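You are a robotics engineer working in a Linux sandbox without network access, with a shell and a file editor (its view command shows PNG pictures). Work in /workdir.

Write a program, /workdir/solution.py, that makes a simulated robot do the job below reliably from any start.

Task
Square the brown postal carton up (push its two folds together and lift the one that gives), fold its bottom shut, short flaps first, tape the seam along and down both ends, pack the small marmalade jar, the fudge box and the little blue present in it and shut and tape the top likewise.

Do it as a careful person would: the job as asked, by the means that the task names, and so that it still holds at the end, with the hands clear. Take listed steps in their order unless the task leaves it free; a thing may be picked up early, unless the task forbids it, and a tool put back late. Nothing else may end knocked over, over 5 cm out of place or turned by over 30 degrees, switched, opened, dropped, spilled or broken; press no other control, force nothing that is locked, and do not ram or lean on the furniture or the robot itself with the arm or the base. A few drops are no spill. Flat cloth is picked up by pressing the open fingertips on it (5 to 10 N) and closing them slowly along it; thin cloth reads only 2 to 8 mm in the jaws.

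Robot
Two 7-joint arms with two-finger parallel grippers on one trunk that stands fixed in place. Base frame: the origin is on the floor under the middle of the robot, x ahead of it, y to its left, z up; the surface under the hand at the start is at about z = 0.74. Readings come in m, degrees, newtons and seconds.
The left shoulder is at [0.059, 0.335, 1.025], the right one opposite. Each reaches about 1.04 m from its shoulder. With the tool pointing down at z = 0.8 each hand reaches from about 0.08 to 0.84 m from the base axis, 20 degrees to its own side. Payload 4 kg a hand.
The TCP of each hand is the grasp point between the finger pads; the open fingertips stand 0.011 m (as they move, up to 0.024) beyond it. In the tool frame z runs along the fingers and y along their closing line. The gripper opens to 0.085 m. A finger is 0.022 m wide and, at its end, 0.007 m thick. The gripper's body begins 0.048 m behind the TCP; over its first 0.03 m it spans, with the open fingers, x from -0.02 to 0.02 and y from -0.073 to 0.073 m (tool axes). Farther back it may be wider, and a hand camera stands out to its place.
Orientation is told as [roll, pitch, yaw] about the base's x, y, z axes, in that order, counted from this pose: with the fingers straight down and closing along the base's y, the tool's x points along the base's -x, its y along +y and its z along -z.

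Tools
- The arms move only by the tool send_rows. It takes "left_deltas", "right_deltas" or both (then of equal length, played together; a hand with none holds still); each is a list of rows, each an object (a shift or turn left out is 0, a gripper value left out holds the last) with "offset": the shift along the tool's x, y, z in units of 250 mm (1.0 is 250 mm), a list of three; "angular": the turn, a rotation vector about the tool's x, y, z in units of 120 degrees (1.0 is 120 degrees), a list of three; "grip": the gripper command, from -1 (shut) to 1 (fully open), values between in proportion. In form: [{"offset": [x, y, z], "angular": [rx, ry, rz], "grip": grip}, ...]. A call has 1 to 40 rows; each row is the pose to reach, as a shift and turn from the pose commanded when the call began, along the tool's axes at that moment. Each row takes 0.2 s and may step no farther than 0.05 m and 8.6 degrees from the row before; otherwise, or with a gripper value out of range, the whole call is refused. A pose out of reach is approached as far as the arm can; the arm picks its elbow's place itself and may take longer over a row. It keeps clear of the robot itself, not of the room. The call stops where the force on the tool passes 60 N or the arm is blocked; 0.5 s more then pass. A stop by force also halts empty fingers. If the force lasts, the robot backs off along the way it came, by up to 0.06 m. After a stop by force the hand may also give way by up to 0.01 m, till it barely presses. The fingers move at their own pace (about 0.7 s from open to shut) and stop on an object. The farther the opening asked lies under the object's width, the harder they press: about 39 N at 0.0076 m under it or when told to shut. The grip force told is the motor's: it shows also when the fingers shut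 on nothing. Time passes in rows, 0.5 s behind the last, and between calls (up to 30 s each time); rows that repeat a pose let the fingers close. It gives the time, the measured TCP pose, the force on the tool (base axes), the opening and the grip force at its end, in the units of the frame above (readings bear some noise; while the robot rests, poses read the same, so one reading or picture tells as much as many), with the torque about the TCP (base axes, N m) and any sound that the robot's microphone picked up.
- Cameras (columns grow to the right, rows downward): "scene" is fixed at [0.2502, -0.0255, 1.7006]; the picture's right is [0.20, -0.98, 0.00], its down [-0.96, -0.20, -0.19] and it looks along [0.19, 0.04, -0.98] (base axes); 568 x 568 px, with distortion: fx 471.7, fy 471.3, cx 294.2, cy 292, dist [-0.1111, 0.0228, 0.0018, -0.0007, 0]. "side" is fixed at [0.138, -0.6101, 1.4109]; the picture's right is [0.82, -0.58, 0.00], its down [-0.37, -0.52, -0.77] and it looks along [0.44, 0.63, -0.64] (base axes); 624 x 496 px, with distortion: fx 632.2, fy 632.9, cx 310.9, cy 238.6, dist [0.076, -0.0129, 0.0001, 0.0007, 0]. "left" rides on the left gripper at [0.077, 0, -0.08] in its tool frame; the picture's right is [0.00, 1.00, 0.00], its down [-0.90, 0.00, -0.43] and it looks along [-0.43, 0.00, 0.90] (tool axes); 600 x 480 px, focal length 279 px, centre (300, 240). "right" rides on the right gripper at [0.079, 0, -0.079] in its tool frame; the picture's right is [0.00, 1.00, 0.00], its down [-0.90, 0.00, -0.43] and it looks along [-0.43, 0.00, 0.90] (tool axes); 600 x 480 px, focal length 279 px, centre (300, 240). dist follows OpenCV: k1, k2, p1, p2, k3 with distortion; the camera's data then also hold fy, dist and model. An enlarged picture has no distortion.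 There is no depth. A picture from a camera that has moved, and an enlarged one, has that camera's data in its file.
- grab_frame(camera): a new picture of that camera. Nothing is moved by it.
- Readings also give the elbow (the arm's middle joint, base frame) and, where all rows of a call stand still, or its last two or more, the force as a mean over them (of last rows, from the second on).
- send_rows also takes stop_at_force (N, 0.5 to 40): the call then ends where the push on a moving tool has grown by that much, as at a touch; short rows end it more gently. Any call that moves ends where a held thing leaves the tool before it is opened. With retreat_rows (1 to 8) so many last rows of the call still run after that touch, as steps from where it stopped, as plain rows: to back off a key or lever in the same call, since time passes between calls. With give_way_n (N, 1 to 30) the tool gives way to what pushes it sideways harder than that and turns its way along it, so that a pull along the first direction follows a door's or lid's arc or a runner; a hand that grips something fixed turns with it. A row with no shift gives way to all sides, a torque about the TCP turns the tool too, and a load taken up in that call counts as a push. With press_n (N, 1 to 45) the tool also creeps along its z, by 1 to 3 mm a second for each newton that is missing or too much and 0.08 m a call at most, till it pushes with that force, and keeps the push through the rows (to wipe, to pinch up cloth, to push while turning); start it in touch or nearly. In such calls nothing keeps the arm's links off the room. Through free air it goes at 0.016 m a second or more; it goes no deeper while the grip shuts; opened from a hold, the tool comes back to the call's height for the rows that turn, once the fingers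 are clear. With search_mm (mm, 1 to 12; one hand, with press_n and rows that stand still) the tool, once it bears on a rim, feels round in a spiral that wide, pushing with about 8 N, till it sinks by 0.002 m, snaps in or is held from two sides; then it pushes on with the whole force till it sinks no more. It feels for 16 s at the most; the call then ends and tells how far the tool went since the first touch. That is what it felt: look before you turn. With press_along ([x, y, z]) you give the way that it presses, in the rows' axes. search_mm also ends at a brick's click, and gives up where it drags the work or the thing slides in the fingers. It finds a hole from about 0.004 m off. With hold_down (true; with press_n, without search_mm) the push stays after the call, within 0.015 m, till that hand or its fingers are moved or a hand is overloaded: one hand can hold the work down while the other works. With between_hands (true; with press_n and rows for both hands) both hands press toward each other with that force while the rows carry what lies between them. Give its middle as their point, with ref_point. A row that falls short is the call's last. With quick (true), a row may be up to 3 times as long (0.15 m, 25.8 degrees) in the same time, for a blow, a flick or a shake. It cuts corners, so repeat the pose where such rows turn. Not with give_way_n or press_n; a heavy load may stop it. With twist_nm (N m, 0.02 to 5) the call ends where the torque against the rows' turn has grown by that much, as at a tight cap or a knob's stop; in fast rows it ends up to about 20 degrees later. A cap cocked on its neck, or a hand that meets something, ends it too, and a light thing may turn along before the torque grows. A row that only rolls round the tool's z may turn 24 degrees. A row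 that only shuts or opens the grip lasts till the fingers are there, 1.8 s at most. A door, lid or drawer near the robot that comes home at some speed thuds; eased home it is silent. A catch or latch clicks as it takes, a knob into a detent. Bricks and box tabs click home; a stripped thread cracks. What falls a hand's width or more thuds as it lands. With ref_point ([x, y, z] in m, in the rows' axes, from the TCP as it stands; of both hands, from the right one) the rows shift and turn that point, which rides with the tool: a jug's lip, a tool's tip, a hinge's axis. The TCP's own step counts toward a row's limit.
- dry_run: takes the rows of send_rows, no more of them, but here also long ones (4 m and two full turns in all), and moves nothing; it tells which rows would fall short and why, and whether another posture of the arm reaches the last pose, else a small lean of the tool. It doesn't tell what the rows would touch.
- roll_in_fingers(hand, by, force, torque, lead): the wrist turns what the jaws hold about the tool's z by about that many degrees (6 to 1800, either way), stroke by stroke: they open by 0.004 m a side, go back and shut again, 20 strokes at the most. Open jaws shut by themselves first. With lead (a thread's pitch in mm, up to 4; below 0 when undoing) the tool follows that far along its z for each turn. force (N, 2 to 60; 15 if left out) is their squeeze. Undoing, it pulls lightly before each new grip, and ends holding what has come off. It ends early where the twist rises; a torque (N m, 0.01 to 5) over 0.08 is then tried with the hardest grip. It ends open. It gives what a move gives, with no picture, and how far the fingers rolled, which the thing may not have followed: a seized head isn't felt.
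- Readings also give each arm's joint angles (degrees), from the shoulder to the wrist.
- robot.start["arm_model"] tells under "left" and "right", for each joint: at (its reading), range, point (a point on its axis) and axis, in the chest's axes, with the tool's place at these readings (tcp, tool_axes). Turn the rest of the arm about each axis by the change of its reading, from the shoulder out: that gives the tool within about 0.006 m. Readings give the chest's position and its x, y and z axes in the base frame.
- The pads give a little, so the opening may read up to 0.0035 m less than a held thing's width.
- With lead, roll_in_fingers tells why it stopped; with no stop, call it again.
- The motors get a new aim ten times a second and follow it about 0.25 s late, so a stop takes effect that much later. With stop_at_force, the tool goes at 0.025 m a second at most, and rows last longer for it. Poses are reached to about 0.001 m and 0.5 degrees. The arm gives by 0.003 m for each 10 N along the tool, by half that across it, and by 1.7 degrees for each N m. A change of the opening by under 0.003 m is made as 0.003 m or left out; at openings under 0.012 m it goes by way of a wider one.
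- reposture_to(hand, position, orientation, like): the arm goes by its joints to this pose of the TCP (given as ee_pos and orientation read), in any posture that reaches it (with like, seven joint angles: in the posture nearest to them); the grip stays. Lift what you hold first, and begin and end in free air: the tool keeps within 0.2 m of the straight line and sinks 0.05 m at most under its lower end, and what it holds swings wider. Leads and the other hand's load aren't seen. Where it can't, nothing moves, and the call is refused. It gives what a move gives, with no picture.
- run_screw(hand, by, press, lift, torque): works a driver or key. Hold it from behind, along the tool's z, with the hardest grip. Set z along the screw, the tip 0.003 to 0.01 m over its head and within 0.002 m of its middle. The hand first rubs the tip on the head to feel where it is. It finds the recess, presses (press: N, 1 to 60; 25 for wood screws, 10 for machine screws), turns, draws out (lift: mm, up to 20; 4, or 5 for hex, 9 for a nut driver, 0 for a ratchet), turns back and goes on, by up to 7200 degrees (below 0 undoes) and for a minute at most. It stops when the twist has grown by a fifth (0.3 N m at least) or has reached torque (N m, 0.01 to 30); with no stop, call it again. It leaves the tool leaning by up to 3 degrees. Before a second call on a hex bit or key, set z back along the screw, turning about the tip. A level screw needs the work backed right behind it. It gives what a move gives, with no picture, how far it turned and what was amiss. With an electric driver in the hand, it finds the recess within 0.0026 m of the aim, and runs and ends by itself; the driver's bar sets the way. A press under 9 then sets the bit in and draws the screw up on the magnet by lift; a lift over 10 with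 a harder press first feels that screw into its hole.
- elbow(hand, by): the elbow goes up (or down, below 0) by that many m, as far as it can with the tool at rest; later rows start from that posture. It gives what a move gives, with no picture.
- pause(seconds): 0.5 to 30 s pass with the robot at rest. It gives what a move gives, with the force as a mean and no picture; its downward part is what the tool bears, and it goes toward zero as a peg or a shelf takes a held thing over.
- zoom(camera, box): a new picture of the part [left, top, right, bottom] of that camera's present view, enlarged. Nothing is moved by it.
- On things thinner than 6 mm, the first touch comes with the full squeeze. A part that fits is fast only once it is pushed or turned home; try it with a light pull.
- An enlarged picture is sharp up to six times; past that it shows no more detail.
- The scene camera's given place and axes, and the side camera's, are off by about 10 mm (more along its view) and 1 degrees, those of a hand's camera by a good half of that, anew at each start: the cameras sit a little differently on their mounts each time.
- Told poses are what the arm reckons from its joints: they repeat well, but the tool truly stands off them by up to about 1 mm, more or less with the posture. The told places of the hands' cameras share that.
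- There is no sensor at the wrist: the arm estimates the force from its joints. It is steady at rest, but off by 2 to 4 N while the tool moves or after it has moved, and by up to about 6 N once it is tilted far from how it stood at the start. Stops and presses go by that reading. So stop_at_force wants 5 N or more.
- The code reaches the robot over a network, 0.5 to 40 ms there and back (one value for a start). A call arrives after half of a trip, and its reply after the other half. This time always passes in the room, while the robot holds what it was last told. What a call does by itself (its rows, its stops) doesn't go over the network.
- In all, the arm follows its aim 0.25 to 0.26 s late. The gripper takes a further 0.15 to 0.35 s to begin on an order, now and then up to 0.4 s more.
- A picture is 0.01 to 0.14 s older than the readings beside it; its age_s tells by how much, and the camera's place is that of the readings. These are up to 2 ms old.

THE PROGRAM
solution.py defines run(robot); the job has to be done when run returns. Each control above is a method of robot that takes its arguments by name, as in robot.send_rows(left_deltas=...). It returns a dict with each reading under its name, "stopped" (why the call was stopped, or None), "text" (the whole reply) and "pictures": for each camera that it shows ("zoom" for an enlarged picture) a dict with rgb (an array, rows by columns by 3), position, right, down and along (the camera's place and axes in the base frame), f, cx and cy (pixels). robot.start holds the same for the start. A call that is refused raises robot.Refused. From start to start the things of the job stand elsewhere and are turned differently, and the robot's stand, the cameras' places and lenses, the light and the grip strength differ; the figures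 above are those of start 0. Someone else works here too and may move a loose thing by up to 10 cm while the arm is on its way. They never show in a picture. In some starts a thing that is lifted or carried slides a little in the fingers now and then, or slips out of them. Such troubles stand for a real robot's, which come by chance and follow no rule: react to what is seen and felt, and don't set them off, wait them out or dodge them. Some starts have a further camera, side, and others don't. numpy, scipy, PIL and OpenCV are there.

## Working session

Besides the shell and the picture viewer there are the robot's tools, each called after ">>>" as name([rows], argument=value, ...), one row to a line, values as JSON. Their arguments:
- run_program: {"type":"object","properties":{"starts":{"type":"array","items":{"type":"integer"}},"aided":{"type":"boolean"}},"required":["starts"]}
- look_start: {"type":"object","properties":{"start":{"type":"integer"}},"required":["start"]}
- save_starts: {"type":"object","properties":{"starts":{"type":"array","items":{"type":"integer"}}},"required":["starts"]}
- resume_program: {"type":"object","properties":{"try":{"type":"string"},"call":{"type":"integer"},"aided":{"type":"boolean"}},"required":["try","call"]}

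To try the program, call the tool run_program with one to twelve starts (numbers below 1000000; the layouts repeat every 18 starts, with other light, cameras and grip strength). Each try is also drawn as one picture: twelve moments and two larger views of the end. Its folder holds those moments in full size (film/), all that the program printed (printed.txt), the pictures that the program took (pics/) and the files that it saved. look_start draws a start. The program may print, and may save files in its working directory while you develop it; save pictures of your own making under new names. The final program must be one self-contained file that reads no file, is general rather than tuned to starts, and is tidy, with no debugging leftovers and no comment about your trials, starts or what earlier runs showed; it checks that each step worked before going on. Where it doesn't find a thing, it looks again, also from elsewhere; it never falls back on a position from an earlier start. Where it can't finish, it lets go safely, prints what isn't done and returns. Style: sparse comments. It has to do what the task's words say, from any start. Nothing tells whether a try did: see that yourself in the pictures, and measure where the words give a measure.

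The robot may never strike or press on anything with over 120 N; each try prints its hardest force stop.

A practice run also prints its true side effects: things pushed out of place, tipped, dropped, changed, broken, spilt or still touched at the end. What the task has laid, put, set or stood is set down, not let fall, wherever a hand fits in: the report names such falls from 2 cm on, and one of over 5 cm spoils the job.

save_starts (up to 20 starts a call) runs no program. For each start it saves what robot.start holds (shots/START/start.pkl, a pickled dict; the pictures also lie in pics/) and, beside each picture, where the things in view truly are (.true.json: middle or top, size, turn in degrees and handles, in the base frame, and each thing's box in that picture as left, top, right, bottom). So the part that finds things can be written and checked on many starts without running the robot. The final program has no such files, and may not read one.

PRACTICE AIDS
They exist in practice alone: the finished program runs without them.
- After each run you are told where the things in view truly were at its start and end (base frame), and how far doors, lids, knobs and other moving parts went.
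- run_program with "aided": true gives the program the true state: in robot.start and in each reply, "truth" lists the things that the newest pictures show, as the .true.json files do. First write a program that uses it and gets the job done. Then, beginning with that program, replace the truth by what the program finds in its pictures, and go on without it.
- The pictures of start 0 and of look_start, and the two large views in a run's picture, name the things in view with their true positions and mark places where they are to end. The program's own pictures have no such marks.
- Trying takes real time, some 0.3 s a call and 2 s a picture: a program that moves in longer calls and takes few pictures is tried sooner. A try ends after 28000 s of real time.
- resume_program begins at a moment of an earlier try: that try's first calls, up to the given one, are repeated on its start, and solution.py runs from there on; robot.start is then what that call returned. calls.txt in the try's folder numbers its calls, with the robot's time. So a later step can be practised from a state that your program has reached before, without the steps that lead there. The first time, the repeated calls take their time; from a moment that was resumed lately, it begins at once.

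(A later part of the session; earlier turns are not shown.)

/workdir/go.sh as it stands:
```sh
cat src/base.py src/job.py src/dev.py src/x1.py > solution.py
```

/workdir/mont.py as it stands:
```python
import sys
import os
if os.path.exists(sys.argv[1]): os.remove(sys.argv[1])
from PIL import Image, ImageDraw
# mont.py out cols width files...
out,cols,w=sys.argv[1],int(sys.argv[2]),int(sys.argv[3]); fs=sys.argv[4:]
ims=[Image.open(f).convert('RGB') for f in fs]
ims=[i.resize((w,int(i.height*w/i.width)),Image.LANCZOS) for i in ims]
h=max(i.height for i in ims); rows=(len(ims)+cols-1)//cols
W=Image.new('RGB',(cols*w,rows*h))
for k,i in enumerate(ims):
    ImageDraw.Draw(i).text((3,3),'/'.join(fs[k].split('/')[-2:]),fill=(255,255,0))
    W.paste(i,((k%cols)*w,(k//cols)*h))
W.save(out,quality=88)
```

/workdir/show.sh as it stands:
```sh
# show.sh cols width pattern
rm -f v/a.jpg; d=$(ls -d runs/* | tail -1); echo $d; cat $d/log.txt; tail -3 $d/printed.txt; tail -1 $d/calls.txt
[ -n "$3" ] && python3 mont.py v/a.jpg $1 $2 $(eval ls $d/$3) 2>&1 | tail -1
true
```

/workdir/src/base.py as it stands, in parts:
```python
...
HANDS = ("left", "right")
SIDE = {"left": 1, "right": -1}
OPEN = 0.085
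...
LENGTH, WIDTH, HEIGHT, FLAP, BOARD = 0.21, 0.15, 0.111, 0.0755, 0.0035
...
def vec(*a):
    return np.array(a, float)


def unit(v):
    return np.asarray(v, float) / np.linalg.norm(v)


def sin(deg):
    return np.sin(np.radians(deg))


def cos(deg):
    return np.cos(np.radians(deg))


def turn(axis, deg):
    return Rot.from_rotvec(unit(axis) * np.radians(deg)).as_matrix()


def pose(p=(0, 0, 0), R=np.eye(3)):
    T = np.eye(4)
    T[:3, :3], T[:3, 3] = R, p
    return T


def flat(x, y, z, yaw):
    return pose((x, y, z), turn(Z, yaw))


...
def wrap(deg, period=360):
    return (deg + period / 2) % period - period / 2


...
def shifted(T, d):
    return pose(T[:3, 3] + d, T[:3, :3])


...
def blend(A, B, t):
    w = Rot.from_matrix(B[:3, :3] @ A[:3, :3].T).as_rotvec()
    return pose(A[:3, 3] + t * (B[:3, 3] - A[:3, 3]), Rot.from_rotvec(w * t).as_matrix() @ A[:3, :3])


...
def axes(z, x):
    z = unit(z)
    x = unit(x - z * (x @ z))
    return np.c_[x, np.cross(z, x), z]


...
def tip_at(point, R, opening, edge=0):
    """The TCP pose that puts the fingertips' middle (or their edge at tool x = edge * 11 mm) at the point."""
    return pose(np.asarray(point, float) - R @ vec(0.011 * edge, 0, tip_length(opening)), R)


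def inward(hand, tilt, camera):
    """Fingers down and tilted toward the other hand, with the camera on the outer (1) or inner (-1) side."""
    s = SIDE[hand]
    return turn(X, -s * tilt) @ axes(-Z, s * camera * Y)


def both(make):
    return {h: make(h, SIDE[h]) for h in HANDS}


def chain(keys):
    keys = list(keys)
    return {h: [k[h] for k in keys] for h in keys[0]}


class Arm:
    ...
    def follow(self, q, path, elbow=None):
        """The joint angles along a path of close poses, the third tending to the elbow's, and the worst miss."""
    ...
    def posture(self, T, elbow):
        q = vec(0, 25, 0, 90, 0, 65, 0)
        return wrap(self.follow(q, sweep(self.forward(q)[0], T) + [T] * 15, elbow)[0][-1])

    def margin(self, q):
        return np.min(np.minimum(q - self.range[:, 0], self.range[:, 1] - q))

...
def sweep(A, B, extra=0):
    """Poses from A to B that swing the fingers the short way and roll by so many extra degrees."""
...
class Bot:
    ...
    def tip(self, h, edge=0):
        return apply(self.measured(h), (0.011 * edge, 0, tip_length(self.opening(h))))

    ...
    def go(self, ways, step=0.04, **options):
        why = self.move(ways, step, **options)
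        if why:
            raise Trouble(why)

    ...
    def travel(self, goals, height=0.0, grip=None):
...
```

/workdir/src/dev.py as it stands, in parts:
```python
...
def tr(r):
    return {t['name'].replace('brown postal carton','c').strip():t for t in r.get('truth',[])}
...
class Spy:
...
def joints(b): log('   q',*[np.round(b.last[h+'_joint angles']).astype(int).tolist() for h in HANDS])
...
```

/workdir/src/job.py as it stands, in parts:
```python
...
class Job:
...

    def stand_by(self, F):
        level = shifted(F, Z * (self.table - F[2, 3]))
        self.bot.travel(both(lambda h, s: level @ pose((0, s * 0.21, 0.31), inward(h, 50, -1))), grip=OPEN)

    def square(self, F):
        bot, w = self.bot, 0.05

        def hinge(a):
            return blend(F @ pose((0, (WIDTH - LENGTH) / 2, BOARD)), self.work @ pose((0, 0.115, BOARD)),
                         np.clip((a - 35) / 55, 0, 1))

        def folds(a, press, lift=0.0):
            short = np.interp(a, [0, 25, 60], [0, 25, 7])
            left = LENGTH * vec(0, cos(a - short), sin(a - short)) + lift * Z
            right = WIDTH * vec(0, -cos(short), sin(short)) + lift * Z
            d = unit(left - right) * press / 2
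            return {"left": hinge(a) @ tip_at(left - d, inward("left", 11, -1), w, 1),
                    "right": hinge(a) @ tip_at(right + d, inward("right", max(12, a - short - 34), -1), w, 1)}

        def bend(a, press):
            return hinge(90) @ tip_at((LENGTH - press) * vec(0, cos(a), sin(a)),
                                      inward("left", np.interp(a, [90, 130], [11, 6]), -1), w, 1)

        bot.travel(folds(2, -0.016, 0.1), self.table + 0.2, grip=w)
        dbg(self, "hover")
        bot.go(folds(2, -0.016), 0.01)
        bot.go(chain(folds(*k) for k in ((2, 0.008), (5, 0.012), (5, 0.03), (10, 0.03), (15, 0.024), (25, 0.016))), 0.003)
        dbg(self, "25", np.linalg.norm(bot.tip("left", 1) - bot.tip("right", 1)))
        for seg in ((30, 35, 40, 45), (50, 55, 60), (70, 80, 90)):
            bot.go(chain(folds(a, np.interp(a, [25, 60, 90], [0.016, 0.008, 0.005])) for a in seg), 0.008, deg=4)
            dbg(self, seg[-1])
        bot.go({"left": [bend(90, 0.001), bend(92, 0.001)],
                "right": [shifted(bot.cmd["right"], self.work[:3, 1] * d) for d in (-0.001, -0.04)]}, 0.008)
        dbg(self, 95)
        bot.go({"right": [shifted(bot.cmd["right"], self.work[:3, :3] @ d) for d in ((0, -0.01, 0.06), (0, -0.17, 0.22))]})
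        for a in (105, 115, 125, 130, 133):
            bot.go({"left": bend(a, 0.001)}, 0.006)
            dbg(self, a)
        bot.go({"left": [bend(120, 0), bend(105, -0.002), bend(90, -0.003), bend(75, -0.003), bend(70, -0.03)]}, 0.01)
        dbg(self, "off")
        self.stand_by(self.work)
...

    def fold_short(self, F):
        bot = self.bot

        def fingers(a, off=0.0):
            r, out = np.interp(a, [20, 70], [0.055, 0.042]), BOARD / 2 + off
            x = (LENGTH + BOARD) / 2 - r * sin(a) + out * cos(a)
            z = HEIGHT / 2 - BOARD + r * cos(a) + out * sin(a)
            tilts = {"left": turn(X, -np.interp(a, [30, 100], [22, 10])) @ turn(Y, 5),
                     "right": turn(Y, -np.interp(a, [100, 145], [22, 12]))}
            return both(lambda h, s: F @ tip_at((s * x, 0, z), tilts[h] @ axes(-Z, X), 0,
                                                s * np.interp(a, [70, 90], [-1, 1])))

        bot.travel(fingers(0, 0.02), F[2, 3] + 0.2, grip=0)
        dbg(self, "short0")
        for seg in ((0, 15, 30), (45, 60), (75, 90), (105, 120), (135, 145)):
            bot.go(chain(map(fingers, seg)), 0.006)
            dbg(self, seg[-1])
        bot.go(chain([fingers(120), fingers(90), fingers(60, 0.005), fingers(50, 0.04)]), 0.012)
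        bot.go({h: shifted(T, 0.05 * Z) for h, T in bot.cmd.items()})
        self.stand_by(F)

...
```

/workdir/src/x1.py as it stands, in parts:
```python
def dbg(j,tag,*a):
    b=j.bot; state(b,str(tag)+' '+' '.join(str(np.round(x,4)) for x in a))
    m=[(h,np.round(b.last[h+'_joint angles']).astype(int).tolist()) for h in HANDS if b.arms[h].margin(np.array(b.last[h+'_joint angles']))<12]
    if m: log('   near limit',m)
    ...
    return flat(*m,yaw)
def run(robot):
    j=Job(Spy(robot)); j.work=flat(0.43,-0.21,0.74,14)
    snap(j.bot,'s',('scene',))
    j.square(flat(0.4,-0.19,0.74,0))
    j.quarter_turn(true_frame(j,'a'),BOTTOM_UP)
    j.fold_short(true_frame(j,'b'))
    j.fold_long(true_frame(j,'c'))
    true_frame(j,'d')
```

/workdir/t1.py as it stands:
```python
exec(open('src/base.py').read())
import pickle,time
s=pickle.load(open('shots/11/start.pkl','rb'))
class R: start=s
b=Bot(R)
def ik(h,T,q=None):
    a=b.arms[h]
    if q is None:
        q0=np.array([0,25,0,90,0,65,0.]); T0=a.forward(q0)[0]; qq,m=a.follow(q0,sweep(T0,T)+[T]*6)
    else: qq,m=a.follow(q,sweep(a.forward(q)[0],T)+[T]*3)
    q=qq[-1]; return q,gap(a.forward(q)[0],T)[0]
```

View /workdir/v/a.jpg

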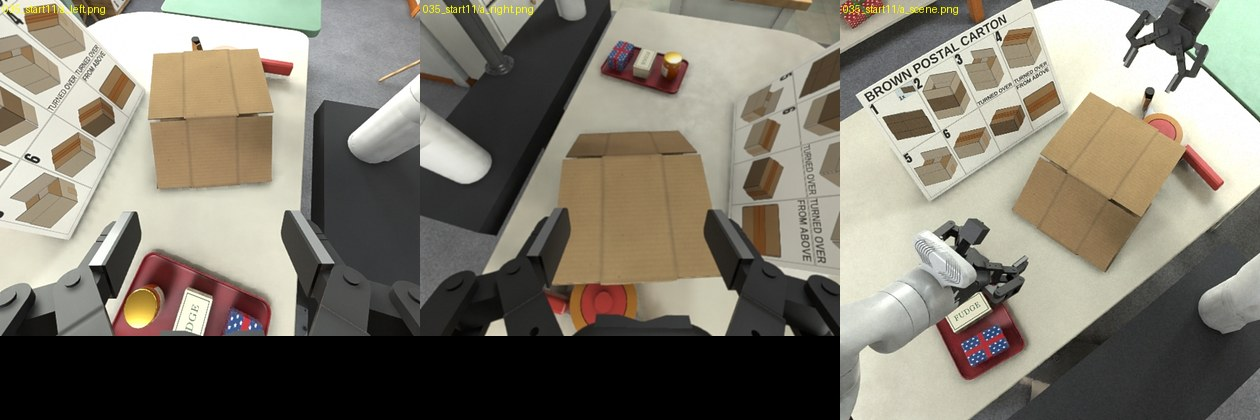

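```bash
cd /workdir && cat > t2.py <<'EOF'
exec(open('t1.py').read())
for h in HANDS:
  s=SIDE[h]; arm=b.arms[h]
  for x,y in((.42,-.17),(.42,-.27),(.47,-.19)):
    for az in(-10,0,14):
      out=[]
      W=flat(x,y,.74,az); T0=W@pose((0,s*.21,.31),inward(h,50,-1))
      q0=arm.posture(T0,-20)
      for sw in(-55,-45,-25,45,65):
        T=W@pose((0,0,.1085),turn(Y,sw))@tip_at((0,s*.0785,0),inward(h,56,-1),OPEN,1)
        q,m=arm.follow(q0,sweep(T0,T)+[T]*3); out.append('%4d %4d %4d %4d'%tuple(q[-1,3:]))
      print(h[0],x,y,'%3d'%az,'|'.join(out))
EOF
python3 t2.py
```

```text
l 0.42 -0.17 -10  129 -138   60  262| 127 -135   49  248| 119 -115   26  213|  78  -49   72   86|  68  -50   85   69
l 0.42 -0.17   0  138 -155   80  259| 136 -152   68  247| 129 -137   46  219|  93  -59   60   94|  84  -58   73   77
l 0.42 -0.17  14  143 -186   95  244| 142 -180   84  237| 139 -164   63  218| 112  -83   48  113| 104  -75   60   94
l 0.42 -0.27 -10  120 -149   60  252| 118 -144   50  239| 110 -124   27  209|  68  -52   69   79|  56  -54   83   61
l 0.42 -0.27   0  126 -168   73  245| 125 -162   62  235| 119 -146   43  211|  85  -63   56   88|  76  -62   69   71
l 0.42 -0.27  14  128 -195   72  229| 128 -188   65  222| 126 -170   52  204| 103  -91   43  110|  97  -83   55   90
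l 0.47 -0.19 -10  120 -135   50  257| 117 -131   39  244| 108 -101   11  204|  64  -47   77   79|  51  -50   91   60
l 0.47 -0.19   0  128 -153   69  255| 126 -149   58  243| 119 -132   36  214|  81  -56   64   86|  71  -56   77   69
l 0.47 -0.19  14  135 -181   83  242| 134 -175   73  234| 130 -159   54  213| 101  -76   49  102|  93  -71   62   84
r 0.42 -0.17 -10  144 -100   37  273| 142  -96   32  253| 136  -73   32  204| 101  -35   74  104|  93  -35   87   88
r 0.42 -0.17   0  133  -70   31  240| 131  -66   32  222| 125  -53   40  186|  90  -31   83  102|  82  -31   96   86
r 0.42 -0.17  14  118  -46   43  214| 116  -44   45  201| 110  -38   53  174|  75  -25   96  100|  65  -27  109   84
r 0.42 -0.27 -10  130  -57   36  229| 129  -54   38  214| 123  -46   45  183|  90  -27   86  103|  82  -28   98   88
r 0.42 -0.27   0  120  -43   45  215| 118  -42   47  202| 113  -37   53  176|  80  -24   94  103|  71  -25  107   87
r 0.42 -0.27  14  105  -32   58  203| 104  -31   59  192|  99  -27   65  170|  66  -19  106  104|  56  -21  119   88
r 0.47 -0.19 -10  135  -93   31  257| 133  -85   28  236| 126  -64   35  190|  90  -35   81   99|  81  -36   94   83
r 0.47 -0.19   0  124  -62   33  226| 122  -58   35  209| 115  -48   44  177|  78  -31   91   97|  68  -32  104   80
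r 0.47 -0.19  14  108  -42   48  205| 106  -40   50  192|  99  -35   58  167|  60  -26  105   96|  47  -29  119   78
```

```bash
cd /workdir && head -12 runs/013_start11/log.txt | cut -c1-200; grep -h " q " runs/018_start11/log.txt runs/019_start11/log.txt; cat > t2.py <<'EOF'
exec(open('t1.py').read())
W=flat(.43,-.21,.74,14)
for h in HANDS:
  s=SIDE[h]; arm=b.arms[h]; T0=W@pose((0,s*.21,.31),inward(h,50,-1))
  for e in(-50,-20,0,20,50):
    q=arm.posture(T0,e); print(h,e,q.round().astype(int))
  print(arm.range.tolist())
EOF
python3 t2.py
```

```text
   q [-12, 81, -60, 139, 8, -56, 122] [-93, 81, -65, 118, 8, 39, 153]
#5 squeeze C[0.402, -0.215, 0.742] y-91.0 t0 bw=89 lw=91 rw=91 FL[1, 7, 0] FR[2, -9, 0]
   q [-7, 86, -58, 135, 9, -59, 122] [-91, 85, -62, 122, 11, 31, 154]
#7 turned C[0.365, -0.214, 0.883] y-90.0 t91 bw=89 lw=91 rw=91 FL[0, 5, 2] FR[0, -8, 0]
   q [-8, 68, -47, 90, -35, 47, 74] [-50, 68, -41, 80, -11, 89, 82]
#8 down C[0.364, -0.214, 0.873] y-90.0 t90 bw=90 lw=90 rw=90 FL[1, 4, 7] FR[-1, -8, 2]
#10 released C[0.364, -0.212, 0.871] y-90.0 t90 bw=91 lw=89 rw=89 FL[1, -4, 1] FR[0, -2, 2]
   q [33, 25, -5, 86, -17, 58, -119] [-28, 18, -9, 98, -17, 72, -65]
#13  C[0.364, -0.212, 0.871] y-90.0 t90 bw=91 lw=89 rw=89 FL[2, -1, 1] FR[0, 0, 0]
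#14 0 C[0.364, -0.212, 0.871] y-90.0 t90 bw=91 lw=89 rw=89 FL[2, 0, 3] FR[3, -2, 0]
#15 30 C[0.365, -0.211, 0.872] y-90.0 t90 btf=1 bw=91 lbf=28 lw=89 rbf=26 rw=89 FL[1, 6, 1] FR[0, -7, 1]
#16 60 C[0.364, -0.211, 0.871] y-90.0 t90 btf=1 bw=91 lbf=57 lw=89 rbf=56 rw=89 FL[1, 6, 3] FR[0, -4, 3]
   q [42, 69, -27, 2, 14, 111, -78] [12, -1, 2, 122, -5, 48, -156]
   q [23, 40, -34, 74, 13, 43, -80] [12, -1, 2, 122, -5, 48, -156]
   q [14, 19, -44, 115, 38, 13, -27] [-28, 43, -21, 70, -16, 96, 131]
   q [23, 26, -38, 106, 43, 16, -30] [-26, 38, -23, 80, -18, 88, 128]
   q [23, 26, -38, 106, 43, 16, -30] [-28, 25, 6, 117, -4, 39, 36]
   q [62, 46, -20, 49, 38, 82, -79] [-28, 25, 6, 117, -4, 39, 36]
left -50 [-23   9 -50 122 -63  34 101]
left -20 [  3   6 -20 123 -68  39 105]
left 0 [ 22   5   0 123 -70  41 106]
left 20 [ 40   5  20 124 -71  43 107]
left 50 [ 68   5  50 125 -73  47 108]
[[-175.0, 175.0], [-126.0, 126.0], [-175.0, 175.0], [2.0, 145.0], [-175.0, 175.0], [-117.0, 117.0], [-175.0, 175.0]]
right -50 [-56  49 -50  66  -9 101 114]
right -20 [-43  42 -20  67 -25 105 129]
right 0 [-33  40   0  68 -33 110 137]
right 20 [-23  41  20  68 -41 115 144]
right 50 [-10  46  50  69 -53 126 156]
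[[-175.0, 175.0], [-126.0, 126.0], [-175.0, 175.0], [2.0, 145.0], [-175.0, 175.0], [-117.0, 117.0], [-175.0, 175.0]]
```

```bash
cd /workdir && grep -l dry_run runs/*/calls.txt; grep -B2 -A6 "dry_run(" runs/027_start11/solution.py | head -20; head -c 900 runs/026_start11/log.txt; python3 - <<'EOF'
s=open('src/base.py').read()
s=s.replace('''    def margin(self, q):''','''    def postures(self, path):
        """Postures for the path's first pose, those that leave the joints most room along it first."""
        dense = sum((sweep(A, B) for A, B in zip(path[:1] + path, path)), [])
        rated = []
        for elbow in (-20, -45, -65, 10):
            q = self.posture(path[0], elbow)
            for q in (q, wrap(q * (1, 1, 1, 1, 1, -1, 1) + (0, 0, 0, 0, 180, 0, 180))):
                if self.margin(q) > 3:
                    way, miss = self.follow(q, dense)
                    rated.append((min(self.margin(way), 20) - 1000 * miss - abs(elbow + 25) / 10, q, way))
        return sorted(rated, key=lambda r: -r[0])

    def margin(self, q):''')
open('src/base.py','w').write(s)
EOF
cat > t2.py <<'EOF'
exec(open('t1.py').read())
for h in HANDS:
  s=SIDE[h]; arm=b.arms[h]
  for x,y in((.42,-.17),(.42,-.27),(.47,-.19)):
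      W=flat(x,y,.74,14); T0=W@pose((0,s*.21,.36),inward(h,50,-1))
      path=[T0]+[W@pose((0,0,z),turn(Y,sw))@tip_at((0,s*.0785,0),inward(h,56,-1),OPEN,1) for sw,z in((-45,.1085),(0,.18),(45,.072))]+[T0]
      t=time.time(); r=arm.postures(path)
      for f,q,way in r[:2]: print(h[0],x,y,round(f),q.round().astype(int),way.min(0).astype(int)[1:],way.max(0).astype(int)[1:],round(time.time()-t,1))
EOF
python3 t2.py
```

```text
runs/003_start11/calls.txt
runs/026_start11/calls.txt
   q [2, 14, -27, 89, 7, 78, 150] [-43, 19, -17, 104, 6, 59, 24]
   q [2, 14, -27, 89, 7, 78, 150] [-43, 39, -15, 89, -55, 102, -49]
0 (0.42, -0.22) 0  | row 6 (row 6: the arm would meet the robot's body;  0.019 m and 0.0 ; anoth | ok
0 (0.42, -0.22) 10  | ok | ok
0 (0.42, -0.22) 20  | ok | ok
0 (0.42, -0.22) 30  | ok | ok
0 (0.48, -0.22) 0  | ok | ok
0 (0.48, -0.22) 10  | ok | ok
0 (0.48, -0.22) 20  | row 1 (row 1: joint 4, 6;  0.018 m and 2.0 ; another posture of the arm rea | row 1 (row 1: joint 4, 6;  0.021 m and 2.0 ; another posture of the arm rea
0 (0.48, -0.22) 30  | row 1, 2 (row 1: joint 6;  0.046 m and 6.0 ; another posture of the arm rea | row 1, 2 (row 1: joint 6;  0.051 m and 6.0 ; another posture of the arm rea
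0 (0.45, -0.13) 0  | row 4, 5, 6, 7 (row 4: joint 4;  0.004 m and 0.0 ; another posture of the a | row 4, 5, 6, 7 (row 4: joint 4;  0.018 m and 3.0 ; another posturl 0.42 -0.17 -1 [ -6  -2 -20 120 120 -52 -83] [  -2 -117  109    0  -84  -83] [ 99  -9 145 120  42  58] 0.3
l 0.42 -0.17 -2 [-33  -2 -45 119 119 -54 -82] [  -1 -113  109   -1  -84  -82] [ 94 -13 145 119  35  62] 0.3
l 0.42 -0.27 12 [ -8   6 -45 113 -53  33  80] [  5 -79 101 -66 -80  75] [ 82 -45 130 -16  33 111] 0.3
l 0.42 -0.27 12 [ 14   4 -20 114 122 -36 -97] [   3  -61  101   -8  -65 -100] [ 75   9 132 126  -6  42] 0.3
l 0.47 -0.19 8 [ -3   6 -20 112 123 -49 -86] [   5 -112   99    4  -73  -86] [103  -3 136 122  45  54] 0.3
l 0.47 -0.19 6 [-25   8 -45 112 127 -45 -90] [   8 -109   99    4  -73  -89] [100  -6 136 127  42  56] 0.3
r 0.42 -0.17 12 [-59  48 -65  68  -6 100 102] [ 45 -70  67 -10  33  85] [ 81 -37 115   7 100 150] 0.2
r 0.42 -0.17 10 [ -52   41  -45   68  163 -103  -67] [  38  -54   68  157 -104  -84] [ 71 -22 116 162 -35  -4] 0.2
r 0.47 -0.19 6 [-51  55 -65  53  -1 107  99] [ 52 -71  53  -5  40  81] [ 83 -41 105  11 107 145] 0.2
r 0.47 -0.19 6 [ -47   49  -45   53  166 -108  -71] [  47  -56   53  161 -109  -89] [ 76 -25 105 165 -41 -10] 0.2
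```

```bash
cd /workdir && grep -B1 -A4 "dry_run(" runs/026_start11/solution.py | cut -c1-250; cat > t2.py <<'EOF'
exec(open('t1.py').read())
for h in HANDS:
  s=SIDE[h]; arm=b.arms[h]
  for x,y in((.42,-.17),(.42,-.27),(.47,-.19),(.47,-.25)):
      W=flat(x,y,.74,14); T0=W@pose((0,0,.12),turn(Y,{'left':20,'right':-15}[h]))@pose((0,s*.2,.21),inward(h,46,-1))
      path=[T0]+[W@pose((0,0,z),turn(Y,sw))@tip_at((0,s*.0785,0),inward(h,53,-1),OPEN,1) for sw,z in((-27,.072),(18,.18),(63,.131),(60,.1085))]+[T0]
      t=time.time(); r=arm.postures(path)
      for f,q,way in r[:2]: print(h[0],x,y,round(f),q.round().astype(int),way.min(0).astype(int)[1:],way.max(0).astype(int)[1:])
EOF
python3 t2.py
```

```text
            keys=[(.14,-.055,-20),(.125,.015,-10),(0,.012,10),(-.11,.015,40),(-.12,-.01,52),(-.12,-.06,52),(-.14,-.08,15)]
            r=robot.dry_run(right_deltas=b.rows('right',[G(*k) for k in keys]))
            out+=' | '+str(r.get('right hand would fall short','ok')).replace(' at its end (1 is at the shoulder)','').replace('degrees','').replace('short by','')[:75]
          log(beta,c,al,out)
l 0.42 -0.17 5 [ -24   25  -45  102  142  -55 -107] [  23  -78  101  109  -57 -107] [ 82 -37 137 163  71 -65]
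l 0.42 -0.17 5 [-24  25 -45 102 -38  55  73] [ 23 -78 101 -70 -72  72] [ 83 -37 137 -15  57 114]
l 0.42 -0.27 18 [ -9  29 -45  97 -36  45  61] [ 28 -64  94 -48 -61  59] [ 76 -45 124 -18  45  88]
l 0.42 -0.27 17 [   7   23  -20   98  130  -53 -108] [  23 -104   94    3  -53 -107] [104   4 125 129  52  28]
l 0.47 -0.19 15 [-19  32 -45  92 -32  55  66] [ 30 -67  91 -50 -57  65] [ 75 -40 128 -13  55 102]
l 0.47 -0.19 14 [  -4   27  -20   92  134  -62 -103] [  26 -106   90   15  -62 -103] [105  -4 129 133  61  36]
l 0.47 -0.25 19 [  3  28 -20  90 -46  58  71] [ 28 -74  87 -71 -59  68] [ 81 -20 120 -21  57 121]
l 0.47 -0.25 18 [-11  34 -45  89 -30  50  59] [ 33 -60  86 -43 -53  58] [ 76 -45 120 -14  49  89]
r 0.42 -0.17 6 [-76  39 -65  91 -12  83 126] [ 34 -65  65 -16  36  72] [ 74 -29 112  -3 106 145]
r 0.42 -0.17 6 [-67  31 -45  92 -22  87 138] [ 28 -45  65 -25  38  80] [ 71 -17 112 -19 109 164]
r 0.42 -0.27 -4 [-71  39 -45  77 -15  97 139] [ 37 -45  56 -17  53  83] [ 74 -17 101 -11 118 160]
r 0.42 -0.27 -4 [-71  39 -45  77 165 -97 -41] [  37  -45   56  162 -118  -96] [ 74 -17 101 168 -53 -19]
r 0.47 -0.19 -4 [-62  37 -45  81 -19  89 133] [ 35 -45  47 -22  45  74] [ 78 -19 101 -17 119 157]
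r 0.47 -0.19 -4 [-62  37 -45  81 161 -89 -47] [  35  -45   47  157 -119 -105] [ 78 -19 101 162 -45 -22]
r 0.47 -0.25 -11 [-64  42 -45  72 -15  96 134] [ 40 -45  40 -17  54  76] [ 80 -19  95 -13 125 156]
r 0.47 -0.25 -11 [-64  42 -45  72 165 -96 -46] [  40  -45   40  162 -125 -103] [ 80 -19  95 166 -54 -23]
```

```bash
cd /workdir && cat > t2.py <<'EOF'
exec(open('t1.py').read())
for h in HANDS:
  s=SIDE[h]; arm=b.arms[h]
  for x,y in((.42,-.17),(.42,-.27),(.47,-.19),(.47,-.25)):
      W=flat(x,y,.74,14); T0=W@pose((0,s*.125,.37),inward(h,28,1))
      path=[T0]+[W@pose((0,0,z),turn(Y,sw))@tip_at((0,s*.0785,0),inward(h,{'left':36,'right':33}[h],1),OPEN,-1) for sw,z in((-42,.072),(0,.18),(48,.131),(48,.1085))]+[T0]
      t=time.time(); r=arm.postures(path)
      for f,q,way in r[:2]: print(h[0],x,y,round(f),q.round().astype(int),way.min(0).astype(int)[1:],way.max(0).astype(int)[1:])
EOF
python3 t2.py
```

```text
l 0.42 -0.17 6 [  47    9   10   91  -22   59 -133] [   8  -73   89  -21  -46 -165] [  75   20  134   22   58 -131]
l 0.42 -0.17 -31 [ 47   9  10  91 158 -59  47] [  8 -74  89 158 -58  13] [ 75  20 134 202  46  48]
l 0.42 -0.27 16 [  12   31  -65   77 -153  -61    3] [  19  -64   76 -153  -60 -140] [ 56  20 116 -24  68   2]
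l 0.42 -0.27 3 [  20   25  -45   77 -169  -58   14] [  23  -44   77 -169  -57 -128] [ 72  68 118 -41  84  13]
l 0.47 -0.19 15 [  44   16   10   82  -24   62 -131] [  15  -50   79  -23  -44 -150] [  69   10  126    2   61 -124]
l 0.47 -0.19 6 [  -3   29  -65   80 -163  -60   18] [  17  -64   80 -162  -60 -124] [ 63  57 127 -33  82  17]
l 0.47 -0.25 16 [   8   35  -65   73 -153  -63    9] [  21  -64   72 -153  -63 -137] [ 60  10 116 -22  68   8]
l 0.47 -0.25 13 [  49   22   10   74  -22   62 -138] [  20  -52   73  -22  -30 -158] [  71   26  117    7   62 -135]
r 0.42 -0.17 8 [-28  19 -20  80 -20  93 -67] [  16  -95   65 -158 -105  -67] [ 79 -19 135 -19  93  72]
r 0.42 -0.17 7 [-43  23 -45  79 -11  91 -76] [ 19 -59  66 -30  -3 -91] [ 67 -15 135 -10 103  -7]
r 0.42 -0.27 6 [-38  24 -20  73 -16 100 -58] [ 21 -37  62 -49  27 -76] [ 63  -1 125 -10 110  27]
r 0.42 -0.27 6 [-52  28 -45  73  -6  98 -68] [ 25 -53  62 -16  18 -86] [ 65 -18 124  -1 109  -8]
r 0.47 -0.19 2 [-39  31 -45  68  -6  95 -79] [ 28 -57  49 -16   5 -94] [ 70 -20 125  -6 113 -21]
r 0.47 -0.19 1 [-26  26 -20  69 -17  97 -69] [ 23 -51  50 -58   9 -85] [ 68  -1 125 -17 115  26]
r 0.47 -0.25 -2 [-32  29 -20  64 -15 101 -64] [ 26 -42  46 -46  23 -81] [ 70  -2 120 -13 118  18]
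r 0.47 -0.25 -2 [-44  34 -45  64  -4  99 -74] [ 31 -56  46 -11  16 -90] [ 71 -20 119  -1 117 -18]
```

```bash
cd /workdir && python3 - <<'EOF'
s=open('src/base.py').read()
a=s.index('    def postures('); b=s.index('    def margin(')
s=s[:a]+s[b:]
open('src/base.py','w').write(s)
s=open('src/job.py').read()
a=s.index('    def stand_by'); b=s.index('    def fold_short')
s=s[:a]+'''    def stand_by(self, F):
        level = shifted(F, Z * (self.table + 0.12 - F[2, 3]))
        self.bot.travel(both(lambda h, s: level @ pose(R=turn(Y, 15 * s)) @ pose((0, s * 0.2, 0.21), inward(h, 48, -1))),
                        grip=OPEN)

    def square(self, F):
        bot, w = self.bot, 0.05

        def folds(long, short, press):
            K = blend(F @ pose((0, (WIDTH - LENGTH) / 2, BOARD)), self.work @ pose((0, WIDTH / 2, BOARD + 0.001)),
                      np.clip((long - 15) / 65, 0, 1))
            left, right = LENGTH * vec(0, cos(long), sin(long)), WIDTH * vec(0, -cos(short), sin(short))
            d = unit(left - right) * press / 2
            return {"left": K @ tip_at(left - d, inward("left", max(11, short - 26), -1), w, 1),
                    "right": K @ tip_at(right + d, inward("right", max(12, long - 36), -1), w, 1)}

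        bot.travel({h: shifted(T, 0.1 * Z) for h, T in folds(0, 2, -0.016).items()}, self.table + 0.2, grip=w)
        bot.go(folds(0, 2, -0.016), 0.01)
        bot.go(chain(folds(0, *k) for k in ((2, 0.008), (5, 0.012), (5, 0.03), (10, 0.03), (15, 0.024), (25, 0.016))), 0.003)
        dbg(self, "25", np.linalg.norm(bot.tip("left", 1) - bot.tip("right", 1)))
        bot.go(chain(folds(a, 25, np.interp(a, [0, 35, 65], [0.016, 0.008, 0.005])) for a in range(10, 81, 10)), 0.01, deg=4)
        dbg(self, 105)
        for a in (35, 45, 51):
            bot.go(folds(80, a, 0.003), 0.006)
            dbg(self, a + 80)
        for a in (35, 20, 10):
            bot.go(folds(82, a, 0.003), 0.008)
            dbg(self, a + 82)
        bot.go(folds(82, 7, -0.002), 0.008)
        bot.go({h: [shifted(T, self.work[:3, :3] @ (0, SIDE[h] * y, z)) for y, z in ((0.025, 0), (0.05, 0.06))]
                for h, T in bot.cmd.items()}, 0.006)
        dbg(self, "off")
        self.stand_by(self.work)

    def quarter_turn(self, F, height, offset=0.0):
        """Clamps the long walls, the left fingers as a pivot, turns the near end up and sets the carton down."""
        bot = self.bot

        def clamp(a, lift, out):
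            level = blend(F, self.work, a / 90)
            level[2, 3] = self.table + (F[2, 3] - self.table) * cos(a) + height * sin(a) + lift
            middle, reach = turn(Y, a) @ (offset * X), (WIDTH / 2 + BOARD + out) * Y
            return {"left": level @ tip_at(middle + reach, turn(Y, 25) @ inward("left", 52, -1), 0, 1),
                    "right": level @ tip_at(middle - reach, turn(Y, a - 50) @ inward("right", 54, -1), OPEN, 1)}

        bot.grip(["left"], 0)
        bot.travel(clamp(0, 0.06, 0.04))
        bot.go(clamp(0, 0, 0.02), 0.02)
        bot.go(clamp(0, 0, -0.004), 0.004)
        dbg(self, "clamped"); joints(bot)
        bot.go(chain(clamp(a, 0.012, -0.004) for a in range(0, 91, 10)), 0.015, deg=5)
        dbg(self, "turned"); joints(bot)
        bot.go(clamp(90, 0.001, -0.004), 0.003)
        dbg(self, "down")
        bot.go(chain([clamp(90, 0.001, 0.015), clamp(90, 0.06, 0.04)]), 0.008)
        self.stand_by(self.work)

'''+s[b:]
open('src/job.py','w').write(s)
EOF
sh go.sh
```

```text
(no output)
```

>>> run_program(starts=[11], aided=true)

```text
start 11: the program crashed; ended at 84 s after 43 calls; force stops 1, the hardest at 64 N; side effects: parcel back bottom is still touched; parcel front bottom is still touched; picture: runs/036_start11/film.png
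truly, at the start (base frame, m): brown postal carton middle [0.4, -0.115, 0.742], turned -90.0 degrees; small marmalade jar middle [0.466, 0.098, 0.772], turned -97.0 degrees; brown postal carton inside top [0.35, -0.115, 0.818], turned -90.0 degrees; fudge box middle [0.387, 0.108, 0.76], turned -94.0 degrees; little blue present middle [0.308, 0.118, 0.762], turned -99.0 degrees; brown postal carton back top flap middle [0.494, -0.265, 0.751], turned to 0.0 degrees (shut 90.0, open 0.0); brown postal carton right top flap middle [0.49, -0.295, 0.744], turned to -0.0 degrees (shut 90.0, open 0.0); brown postal carton back wall middle [0.4, -0.265, 0.751], turned to 178.0 degrees (shut 90.0, open 0.0); brown postal carton right wall middle [0.4, -0.295, 0.744], turned to 2.0 degrees (shut 90.0, open 0.0); red present tray middle [0.387, 0.108, 0.746], turned -97.0 degrees; brown postal carton front top flap middle [0.494, -0.115, 0.742], turned to 0.0 degrees (shut 90.0, open 0.0); brown postal carton left top flap middle [0.49, -0.085, 0.748], turned to 0.0 degrees (shut 90.0, open 0.0); brown postal carton back bottom flap middle [0.306, -0.265, 0.751], turned to 0.0 degrees (shut 90.0, open 0.0); brown postal carton left wall middle [0.4, -0.085, 0.748], turned to 2.0 degrees (shut 90.0, open 0.0); brown postal carton right bottom flap middle [0.31, -0.295, 0.744], turned to -0.0 degrees (shut 90.0, open 0.0); carton leaflet middle [0.76, -0.17, 0.873], turned -90.0 degrees
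truly, at the end (base frame, m): brown postal carton middle [0.42, -0.138, 0.871], turned -165.0 degrees; small marmalade jar middle [0.466, 0.098, 0.772], turned -97.0 degrees; brown postal carton inside top [0.44, -0.212, 0.921], turned -165.0 degrees; fudge box middle [0.387, 0.108, 0.76], turned -94.0 degrees; little blue present middle [0.308, 0.118, 0.762], turned -99.0 degrees; brown postal carton back bottom flap middle [0.458, -0.281, 0.965], turned to 9.0 degrees (shut 90.0, open 0.0); brown postal carton front bottom flap middle [0.421, -0.143, 0.965], turned to 8.2 degrees (shut 90.0, open 0.0); brown postal carton back wall middle [0.46, -0.286, 0.871], turned to 90.2 degrees (shut 90.0, open 0.0); brown postal carton right bottom flap middle [0.372, -0.231, 0.934], turned to 73.7 degrees (shut 90.0, open 0.0); brown postal carton left bottom flap middle [0.508, -0.194, 0.935], turned to 71.3 degrees (shut 90.0, open 0.0); brown postal carton right wall middle [0.337, -0.24, 0.871], turned to 89.8 degrees (shut 90.0, open 0.0); brown postal carton left wall middle [0.543, -0.184, 0.871], turned to 89.8 degrees (shut 90.0, open 0.0); brown postal carton back top flap middle [0.459, -0.284, 0.778], turned to 3.3 degrees (shut 90.0, open 0.0); brown postal carton front top flap middle [0.419, -0.137, 0.778], turned to -1.9 degrees (shut 90.0, open 0.0); brown postal carton right top flap middle [0.337, -0.24, 0.782], turned to 0.0 degrees (shut 90.0, open 0.0); brown postal carton left top flap middle [0.543, -0.184, 0.782], turned to 0.0 degrees (shut 90.0, open 0.0)
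truly, parts that move: brown postal carton back top flap turns from 90 (shut) to 0 (open) degrees: 0 at the start, 0 to 3.3 on the way, 3.3 at the end; brown postal carton right top flap turns from 90 (shut) to 0 (open) degrees: -0 at the start, -0 to -0 on the way, 0 at the end; brown postal carton back wall turns from 90 (shut) to 0 (open) degrees: 178 at the start, 46.7 to 178 on the way, 90.2 at the end; brown postal carton right wall turns from 90 (shut) to 0 (open) degrees: 2 at the start, 2 to 133.3 on the way, 89.8 at the end; brown postal carton front top flap turns from 90 (shut) to 0 (open) degrees: 0 at the start, -1.9 to 1.9 on the way, -1.9 at the end; brown postal carton left top flap turns from 90 (shut) to 0 (open) degrees: 0 at the start, 0 to 0 on the way, 0 at the end; brown postal carton back bottom flap turns from 90 (shut) to 0 (open) degrees: 0 at the start, -1.5 to 9.3 on the way, 9 at the end; brown postal carton left wall turns from 90 (shut) to 0 (open) degrees: 2 at the start, 2 to 133.3 on the way, 89.8 at the end
Traceback (most recent call last):
  File "solution.py", line 477, in run
    j.fold_long(true_frame(j,'c'))
    ~~~~~~~~~~~^^^^^^^^^^^^^^^^^^^
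  File "solution.py", line 399, in fold_long
    bot.go(chain(map(fingers, seg)), 0.006)
    ~~~~~~^^^^^^^^^^^^^^^^^^^^^^^^^^^^^^^^^
  File "solution.py", line 264, in go
    raise Trouble(why)
<run_path>.Trouble: stopped in row 5 (right hand): the force on the tool passed its limit at 64 N (the readings are from after the stop); the commanded pose is now the measured one
```

```bash
cd /workdir; bash show.sh 3 420 '[a-d]_*.png'
```

```text
runs/036_start11
#4 25 0.3512 C[0.401, -0.114, 0.742] y-90.0 t0 bw=155 lw=25 rw=25 FL[1, 16, 4] FR[1, -15, 4]
#5 105  C[0.407, -0.119, 0.846] y-75.0 t80 bw=72 lw=108 rw=108 FL[3, 3, 1] FR[2, -4, 0]
#6 115  C[0.407, -0.119, 0.847] y-75.0 t80 bw=63 lw=117 rw=117 FL[3, 3, 1] FR[2, -3, 0]
#7 125  C[0.407, -0.119, 0.847] y-75.0 t80 bw=53 lw=127 rw=127 FL[1, 2, 2] FR[-1, -2, -1]
#8 131  C[0.407, -0.12, 0.846] y-75.0 t80 bw=47 lw=133 rw=133 FL[0, 2, 2] FR[1, -1, 0]
#9 117  C[0.408, -0.122, 0.847] y-76.0 t82 bw=61 lw=119 rw=119 FL[-1, 2, 2] FR[1, -2, 1]
#10 102  C[0.408, -0.121, 0.847] y-76.0 t83 bw=76 lw=104 rw=104 FL[0, 1, 2] FR[1, -3, 1]
#11 92  C[0.407, -0.12, 0.847] y-76.0 t83 bw=86 lw=94 rw=94 FL[-1, 1, 2] FR[1, -2, 0]
#13 off  C[0.403, -0.101, 0.842] y-76.0 t71 bw=109 lw=71 rw=71 FL[-2, 2, -1] FR[0, -1, 1]
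#17 a C[0.403, -0.101, 0.842] y-76.0 t71 bw=109 lw=71 FL[2, -3, 1] FR[2, 0, 1]
   q [4, 17, -14, 106, -56, 56, 85] [-75, 44, -63, 84, -10, 89, 127]
   frame [0.421, -0.1755, 0.843] 14.0362 35.4
#21 clamped  C[0.406, -0.101, 0.848] y-77.0 t88 bw=92 lw=88 rw=88 FL[-1, 6, 4] FR[1, -8, 0]
   q [8, 47, -21, 118, -93, 38, 131] [-76, 83, -67, 118, 10, 30, 154]
#22 turned  C[0.417, -0.134, 0.877] y-164.0 t88 bw=93 lw=87 rw=87 FL[0, 5, 1] FR[-1, -10, 2]
   q [12, 43, -22, 113, -87, 36, 118] [-37, 68, -41, 72, -6, 96, 86]
#23 down  C[0.418, -0.135, 0.871] y-164.0 t90 bw=93 lw=87 rw=87 FL[0, 6, 6] FR[0, -12, 2]
#28 b C[0.418, -0.134, 0.871] y-164.0 t90 bw=93 lw=87 rw=87 FL[1, 0, 0] FR[0, -2, 3]
   q [4, 17, -14, 106, -55, 56, 85] [-75, 44, -64, 84, -9, 88, 126]
   frame [0.4345, -0.209, 0.871] 16.0 54.3
#29 short0  C[0.418, -0.134, 0.871] y-164.0 t90 bw=93 lw=87 rw=87 FL[3, 0, 2] FR[1, 0, 0]
   near limit [('right', [-86, -50, -34, 136, -48, 84, 79])]
#30 30  C[0.418, -0.134, 0.871] y-164.0 t90 bw=93 lbf=26 lw=87 rbf=28 rw=87 FL[7, 3, 5] FR[-1, -3, 4]
#31 60  C[0.418, -0.134, 0.871] y-164.0 t90 bw=93 lbf=54 lw=87 rbf=57 rw=87 FL[4, 3, 8] FR[1, -1, 5]
   near limit [('right', [-94, -52, -51, 134, -60, 80, 78])]
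#32 90  C[0.418, -0.133, 0.871] y-164.0 t90 bw=93 lbf=86 lw=87 rbf=88 rw=87 FL[5, -1, 5] FR[-1, -2, 4]
#33 120  C[0.418, -0.134, 0.871] y-164.0 t90 bw=93 lbf=114 lw=87 rbf=117 rw=87 FL[1, 0, 7] FR[4, 0, 2]
#34 145  C[0.418, -0.134, 0.871] y-164.0 t90 bw=93 lbf=138 lw=87 rbf=144 rw=87 FL[-2, -2, 7] FR[4, 2, 2]
#40 c C[0.418, -0.131, 0.871] y-164.0 t90 bw=93 lbf=70 lw=87 rbf=74 rw=87 FL[0, -1, 2] FR[1, -2, 3]
   q [-11, 18, -33, 107, -51, 48, 80] [-74, 50, -72, 81, -2, 90, 119]
   frame [0.4355, -0.2055, 0.871] 16.0 76.7
#42 30  C[0.417, -0.135, 0.871] y-165.0 t90 bbf=9 btf=3 bw=90 fbf=8 lbf=71 lw=90 rbf=74 rw=90 FL[-14, 36, 13] FR[9, -38, 15]
   #43  !stops so far:1, the hardest at 64 N STOP stopped in row 5 (right hand): the force on the tool passed its limit 
  File "solution.py", line 264, in go
    raise Trouble(why)
<run_path>.Trouble: stopped in row 5 (right hand): the force on the tool passed its limit at 64 N (the readings are from after the stop); the commanded pose is now the measured one
43 83.8 s send_rows
```

View /workdir/v/a.jpg

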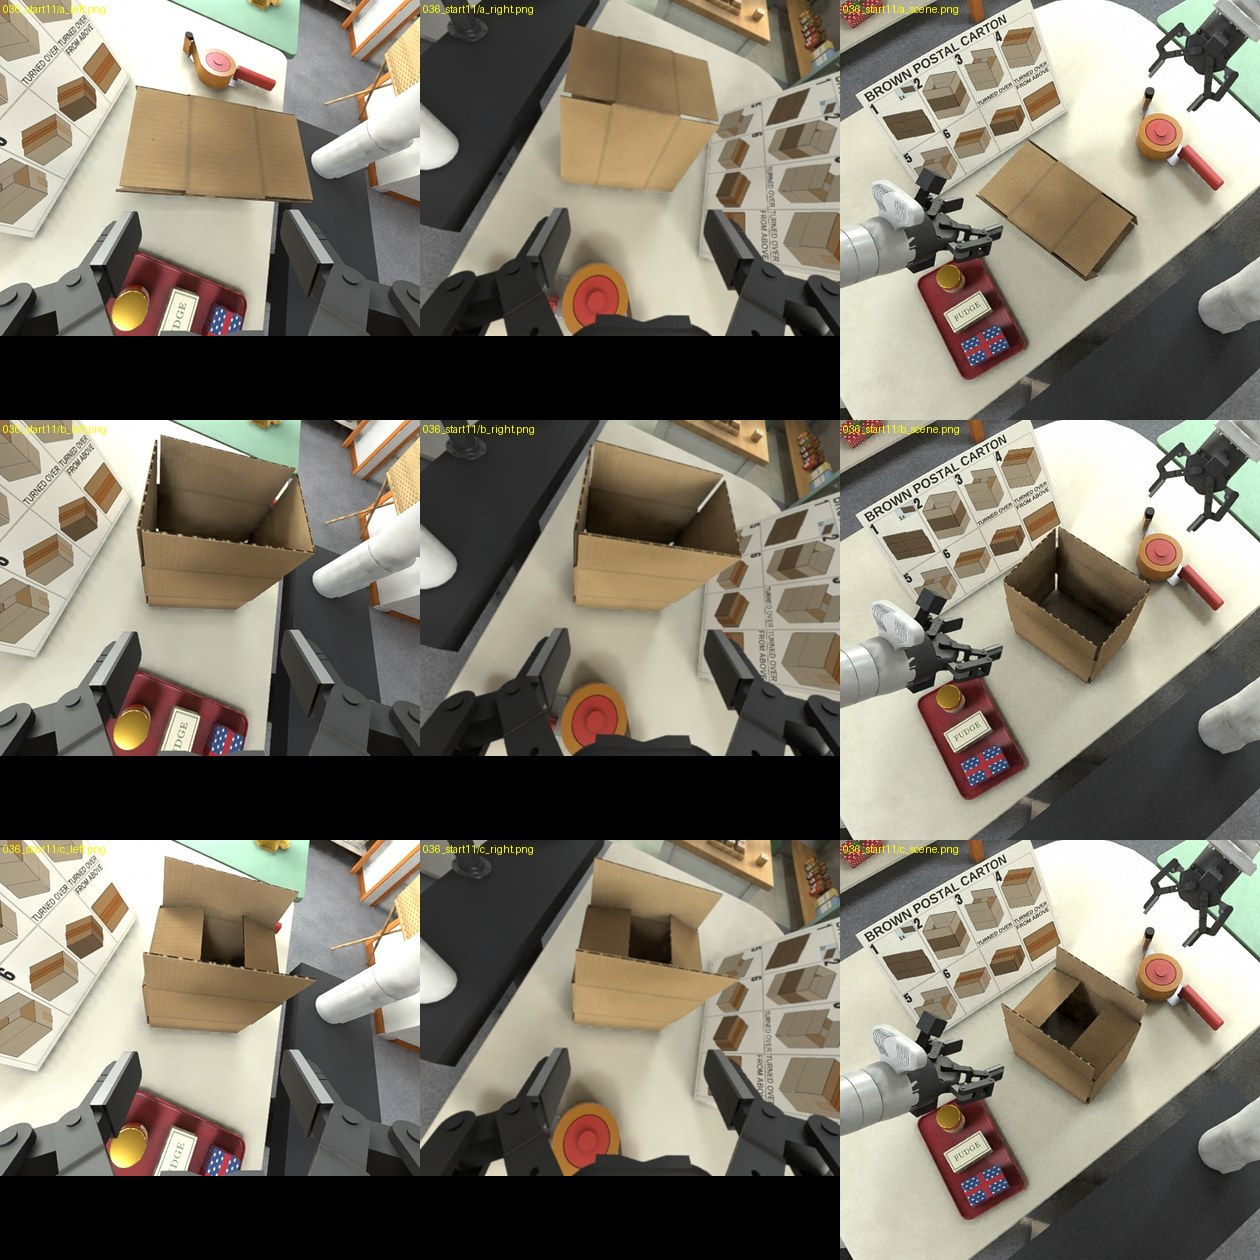

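```bash
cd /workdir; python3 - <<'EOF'
s=open('src/x1.py').read()
a=s.index('def run(')
open('src/dev.py','a').write(s[:a])
open('src/x1.py','w').write('''
def run(robot):
    j=Job(Spy(robot)); j.work=flat(0.43,-0.21,0.74,14); bot=j.bot
    F=flat(0.4345,-0.209,0.871,16)
    def fingers(a, off=0.0):
        r, out = np.interp(a, [20, 70], [0.055, 0.042]), BOARD / 2 + off
        x = (LENGTH + BOARD) / 2 - r * sin(a) + out * cos(a)
        z = HEIGHT / 2 - BOARD + r * cos(a) + out * sin(a)
        tilts = {"left": turn(X, -np.interp(a, [30, 100], [22, 10])) @ turn(Y, 5),
                 "right": turn(Y, -np.interp(a, [100, 145], [22, 12]))}
        return both(lambda h, s: F @ tip_at((s * x, 0, z), tilts[h] @ axes(-Z, X), 0, s * np.interp(a, [70, 90], [-1, 1])))
    for a,t in ((120,0),(120,0),(120,10),(120,30),(140,0),(140,20)):
        bot.go(chain([fingers(90),fingers(a)]),0.01); s=[tr(bot.last)['c %s bottom flap'%k]['now'] for k in('left','right')]
        if t: bot.robot.pause(seconds=t)
        bot.go(chain([fingers(90),fingers(65),fingers(40)]),0.006); dbg(j,(a,t,s))
''')
EOF
sh go.sh
```

```text
(no output)
```

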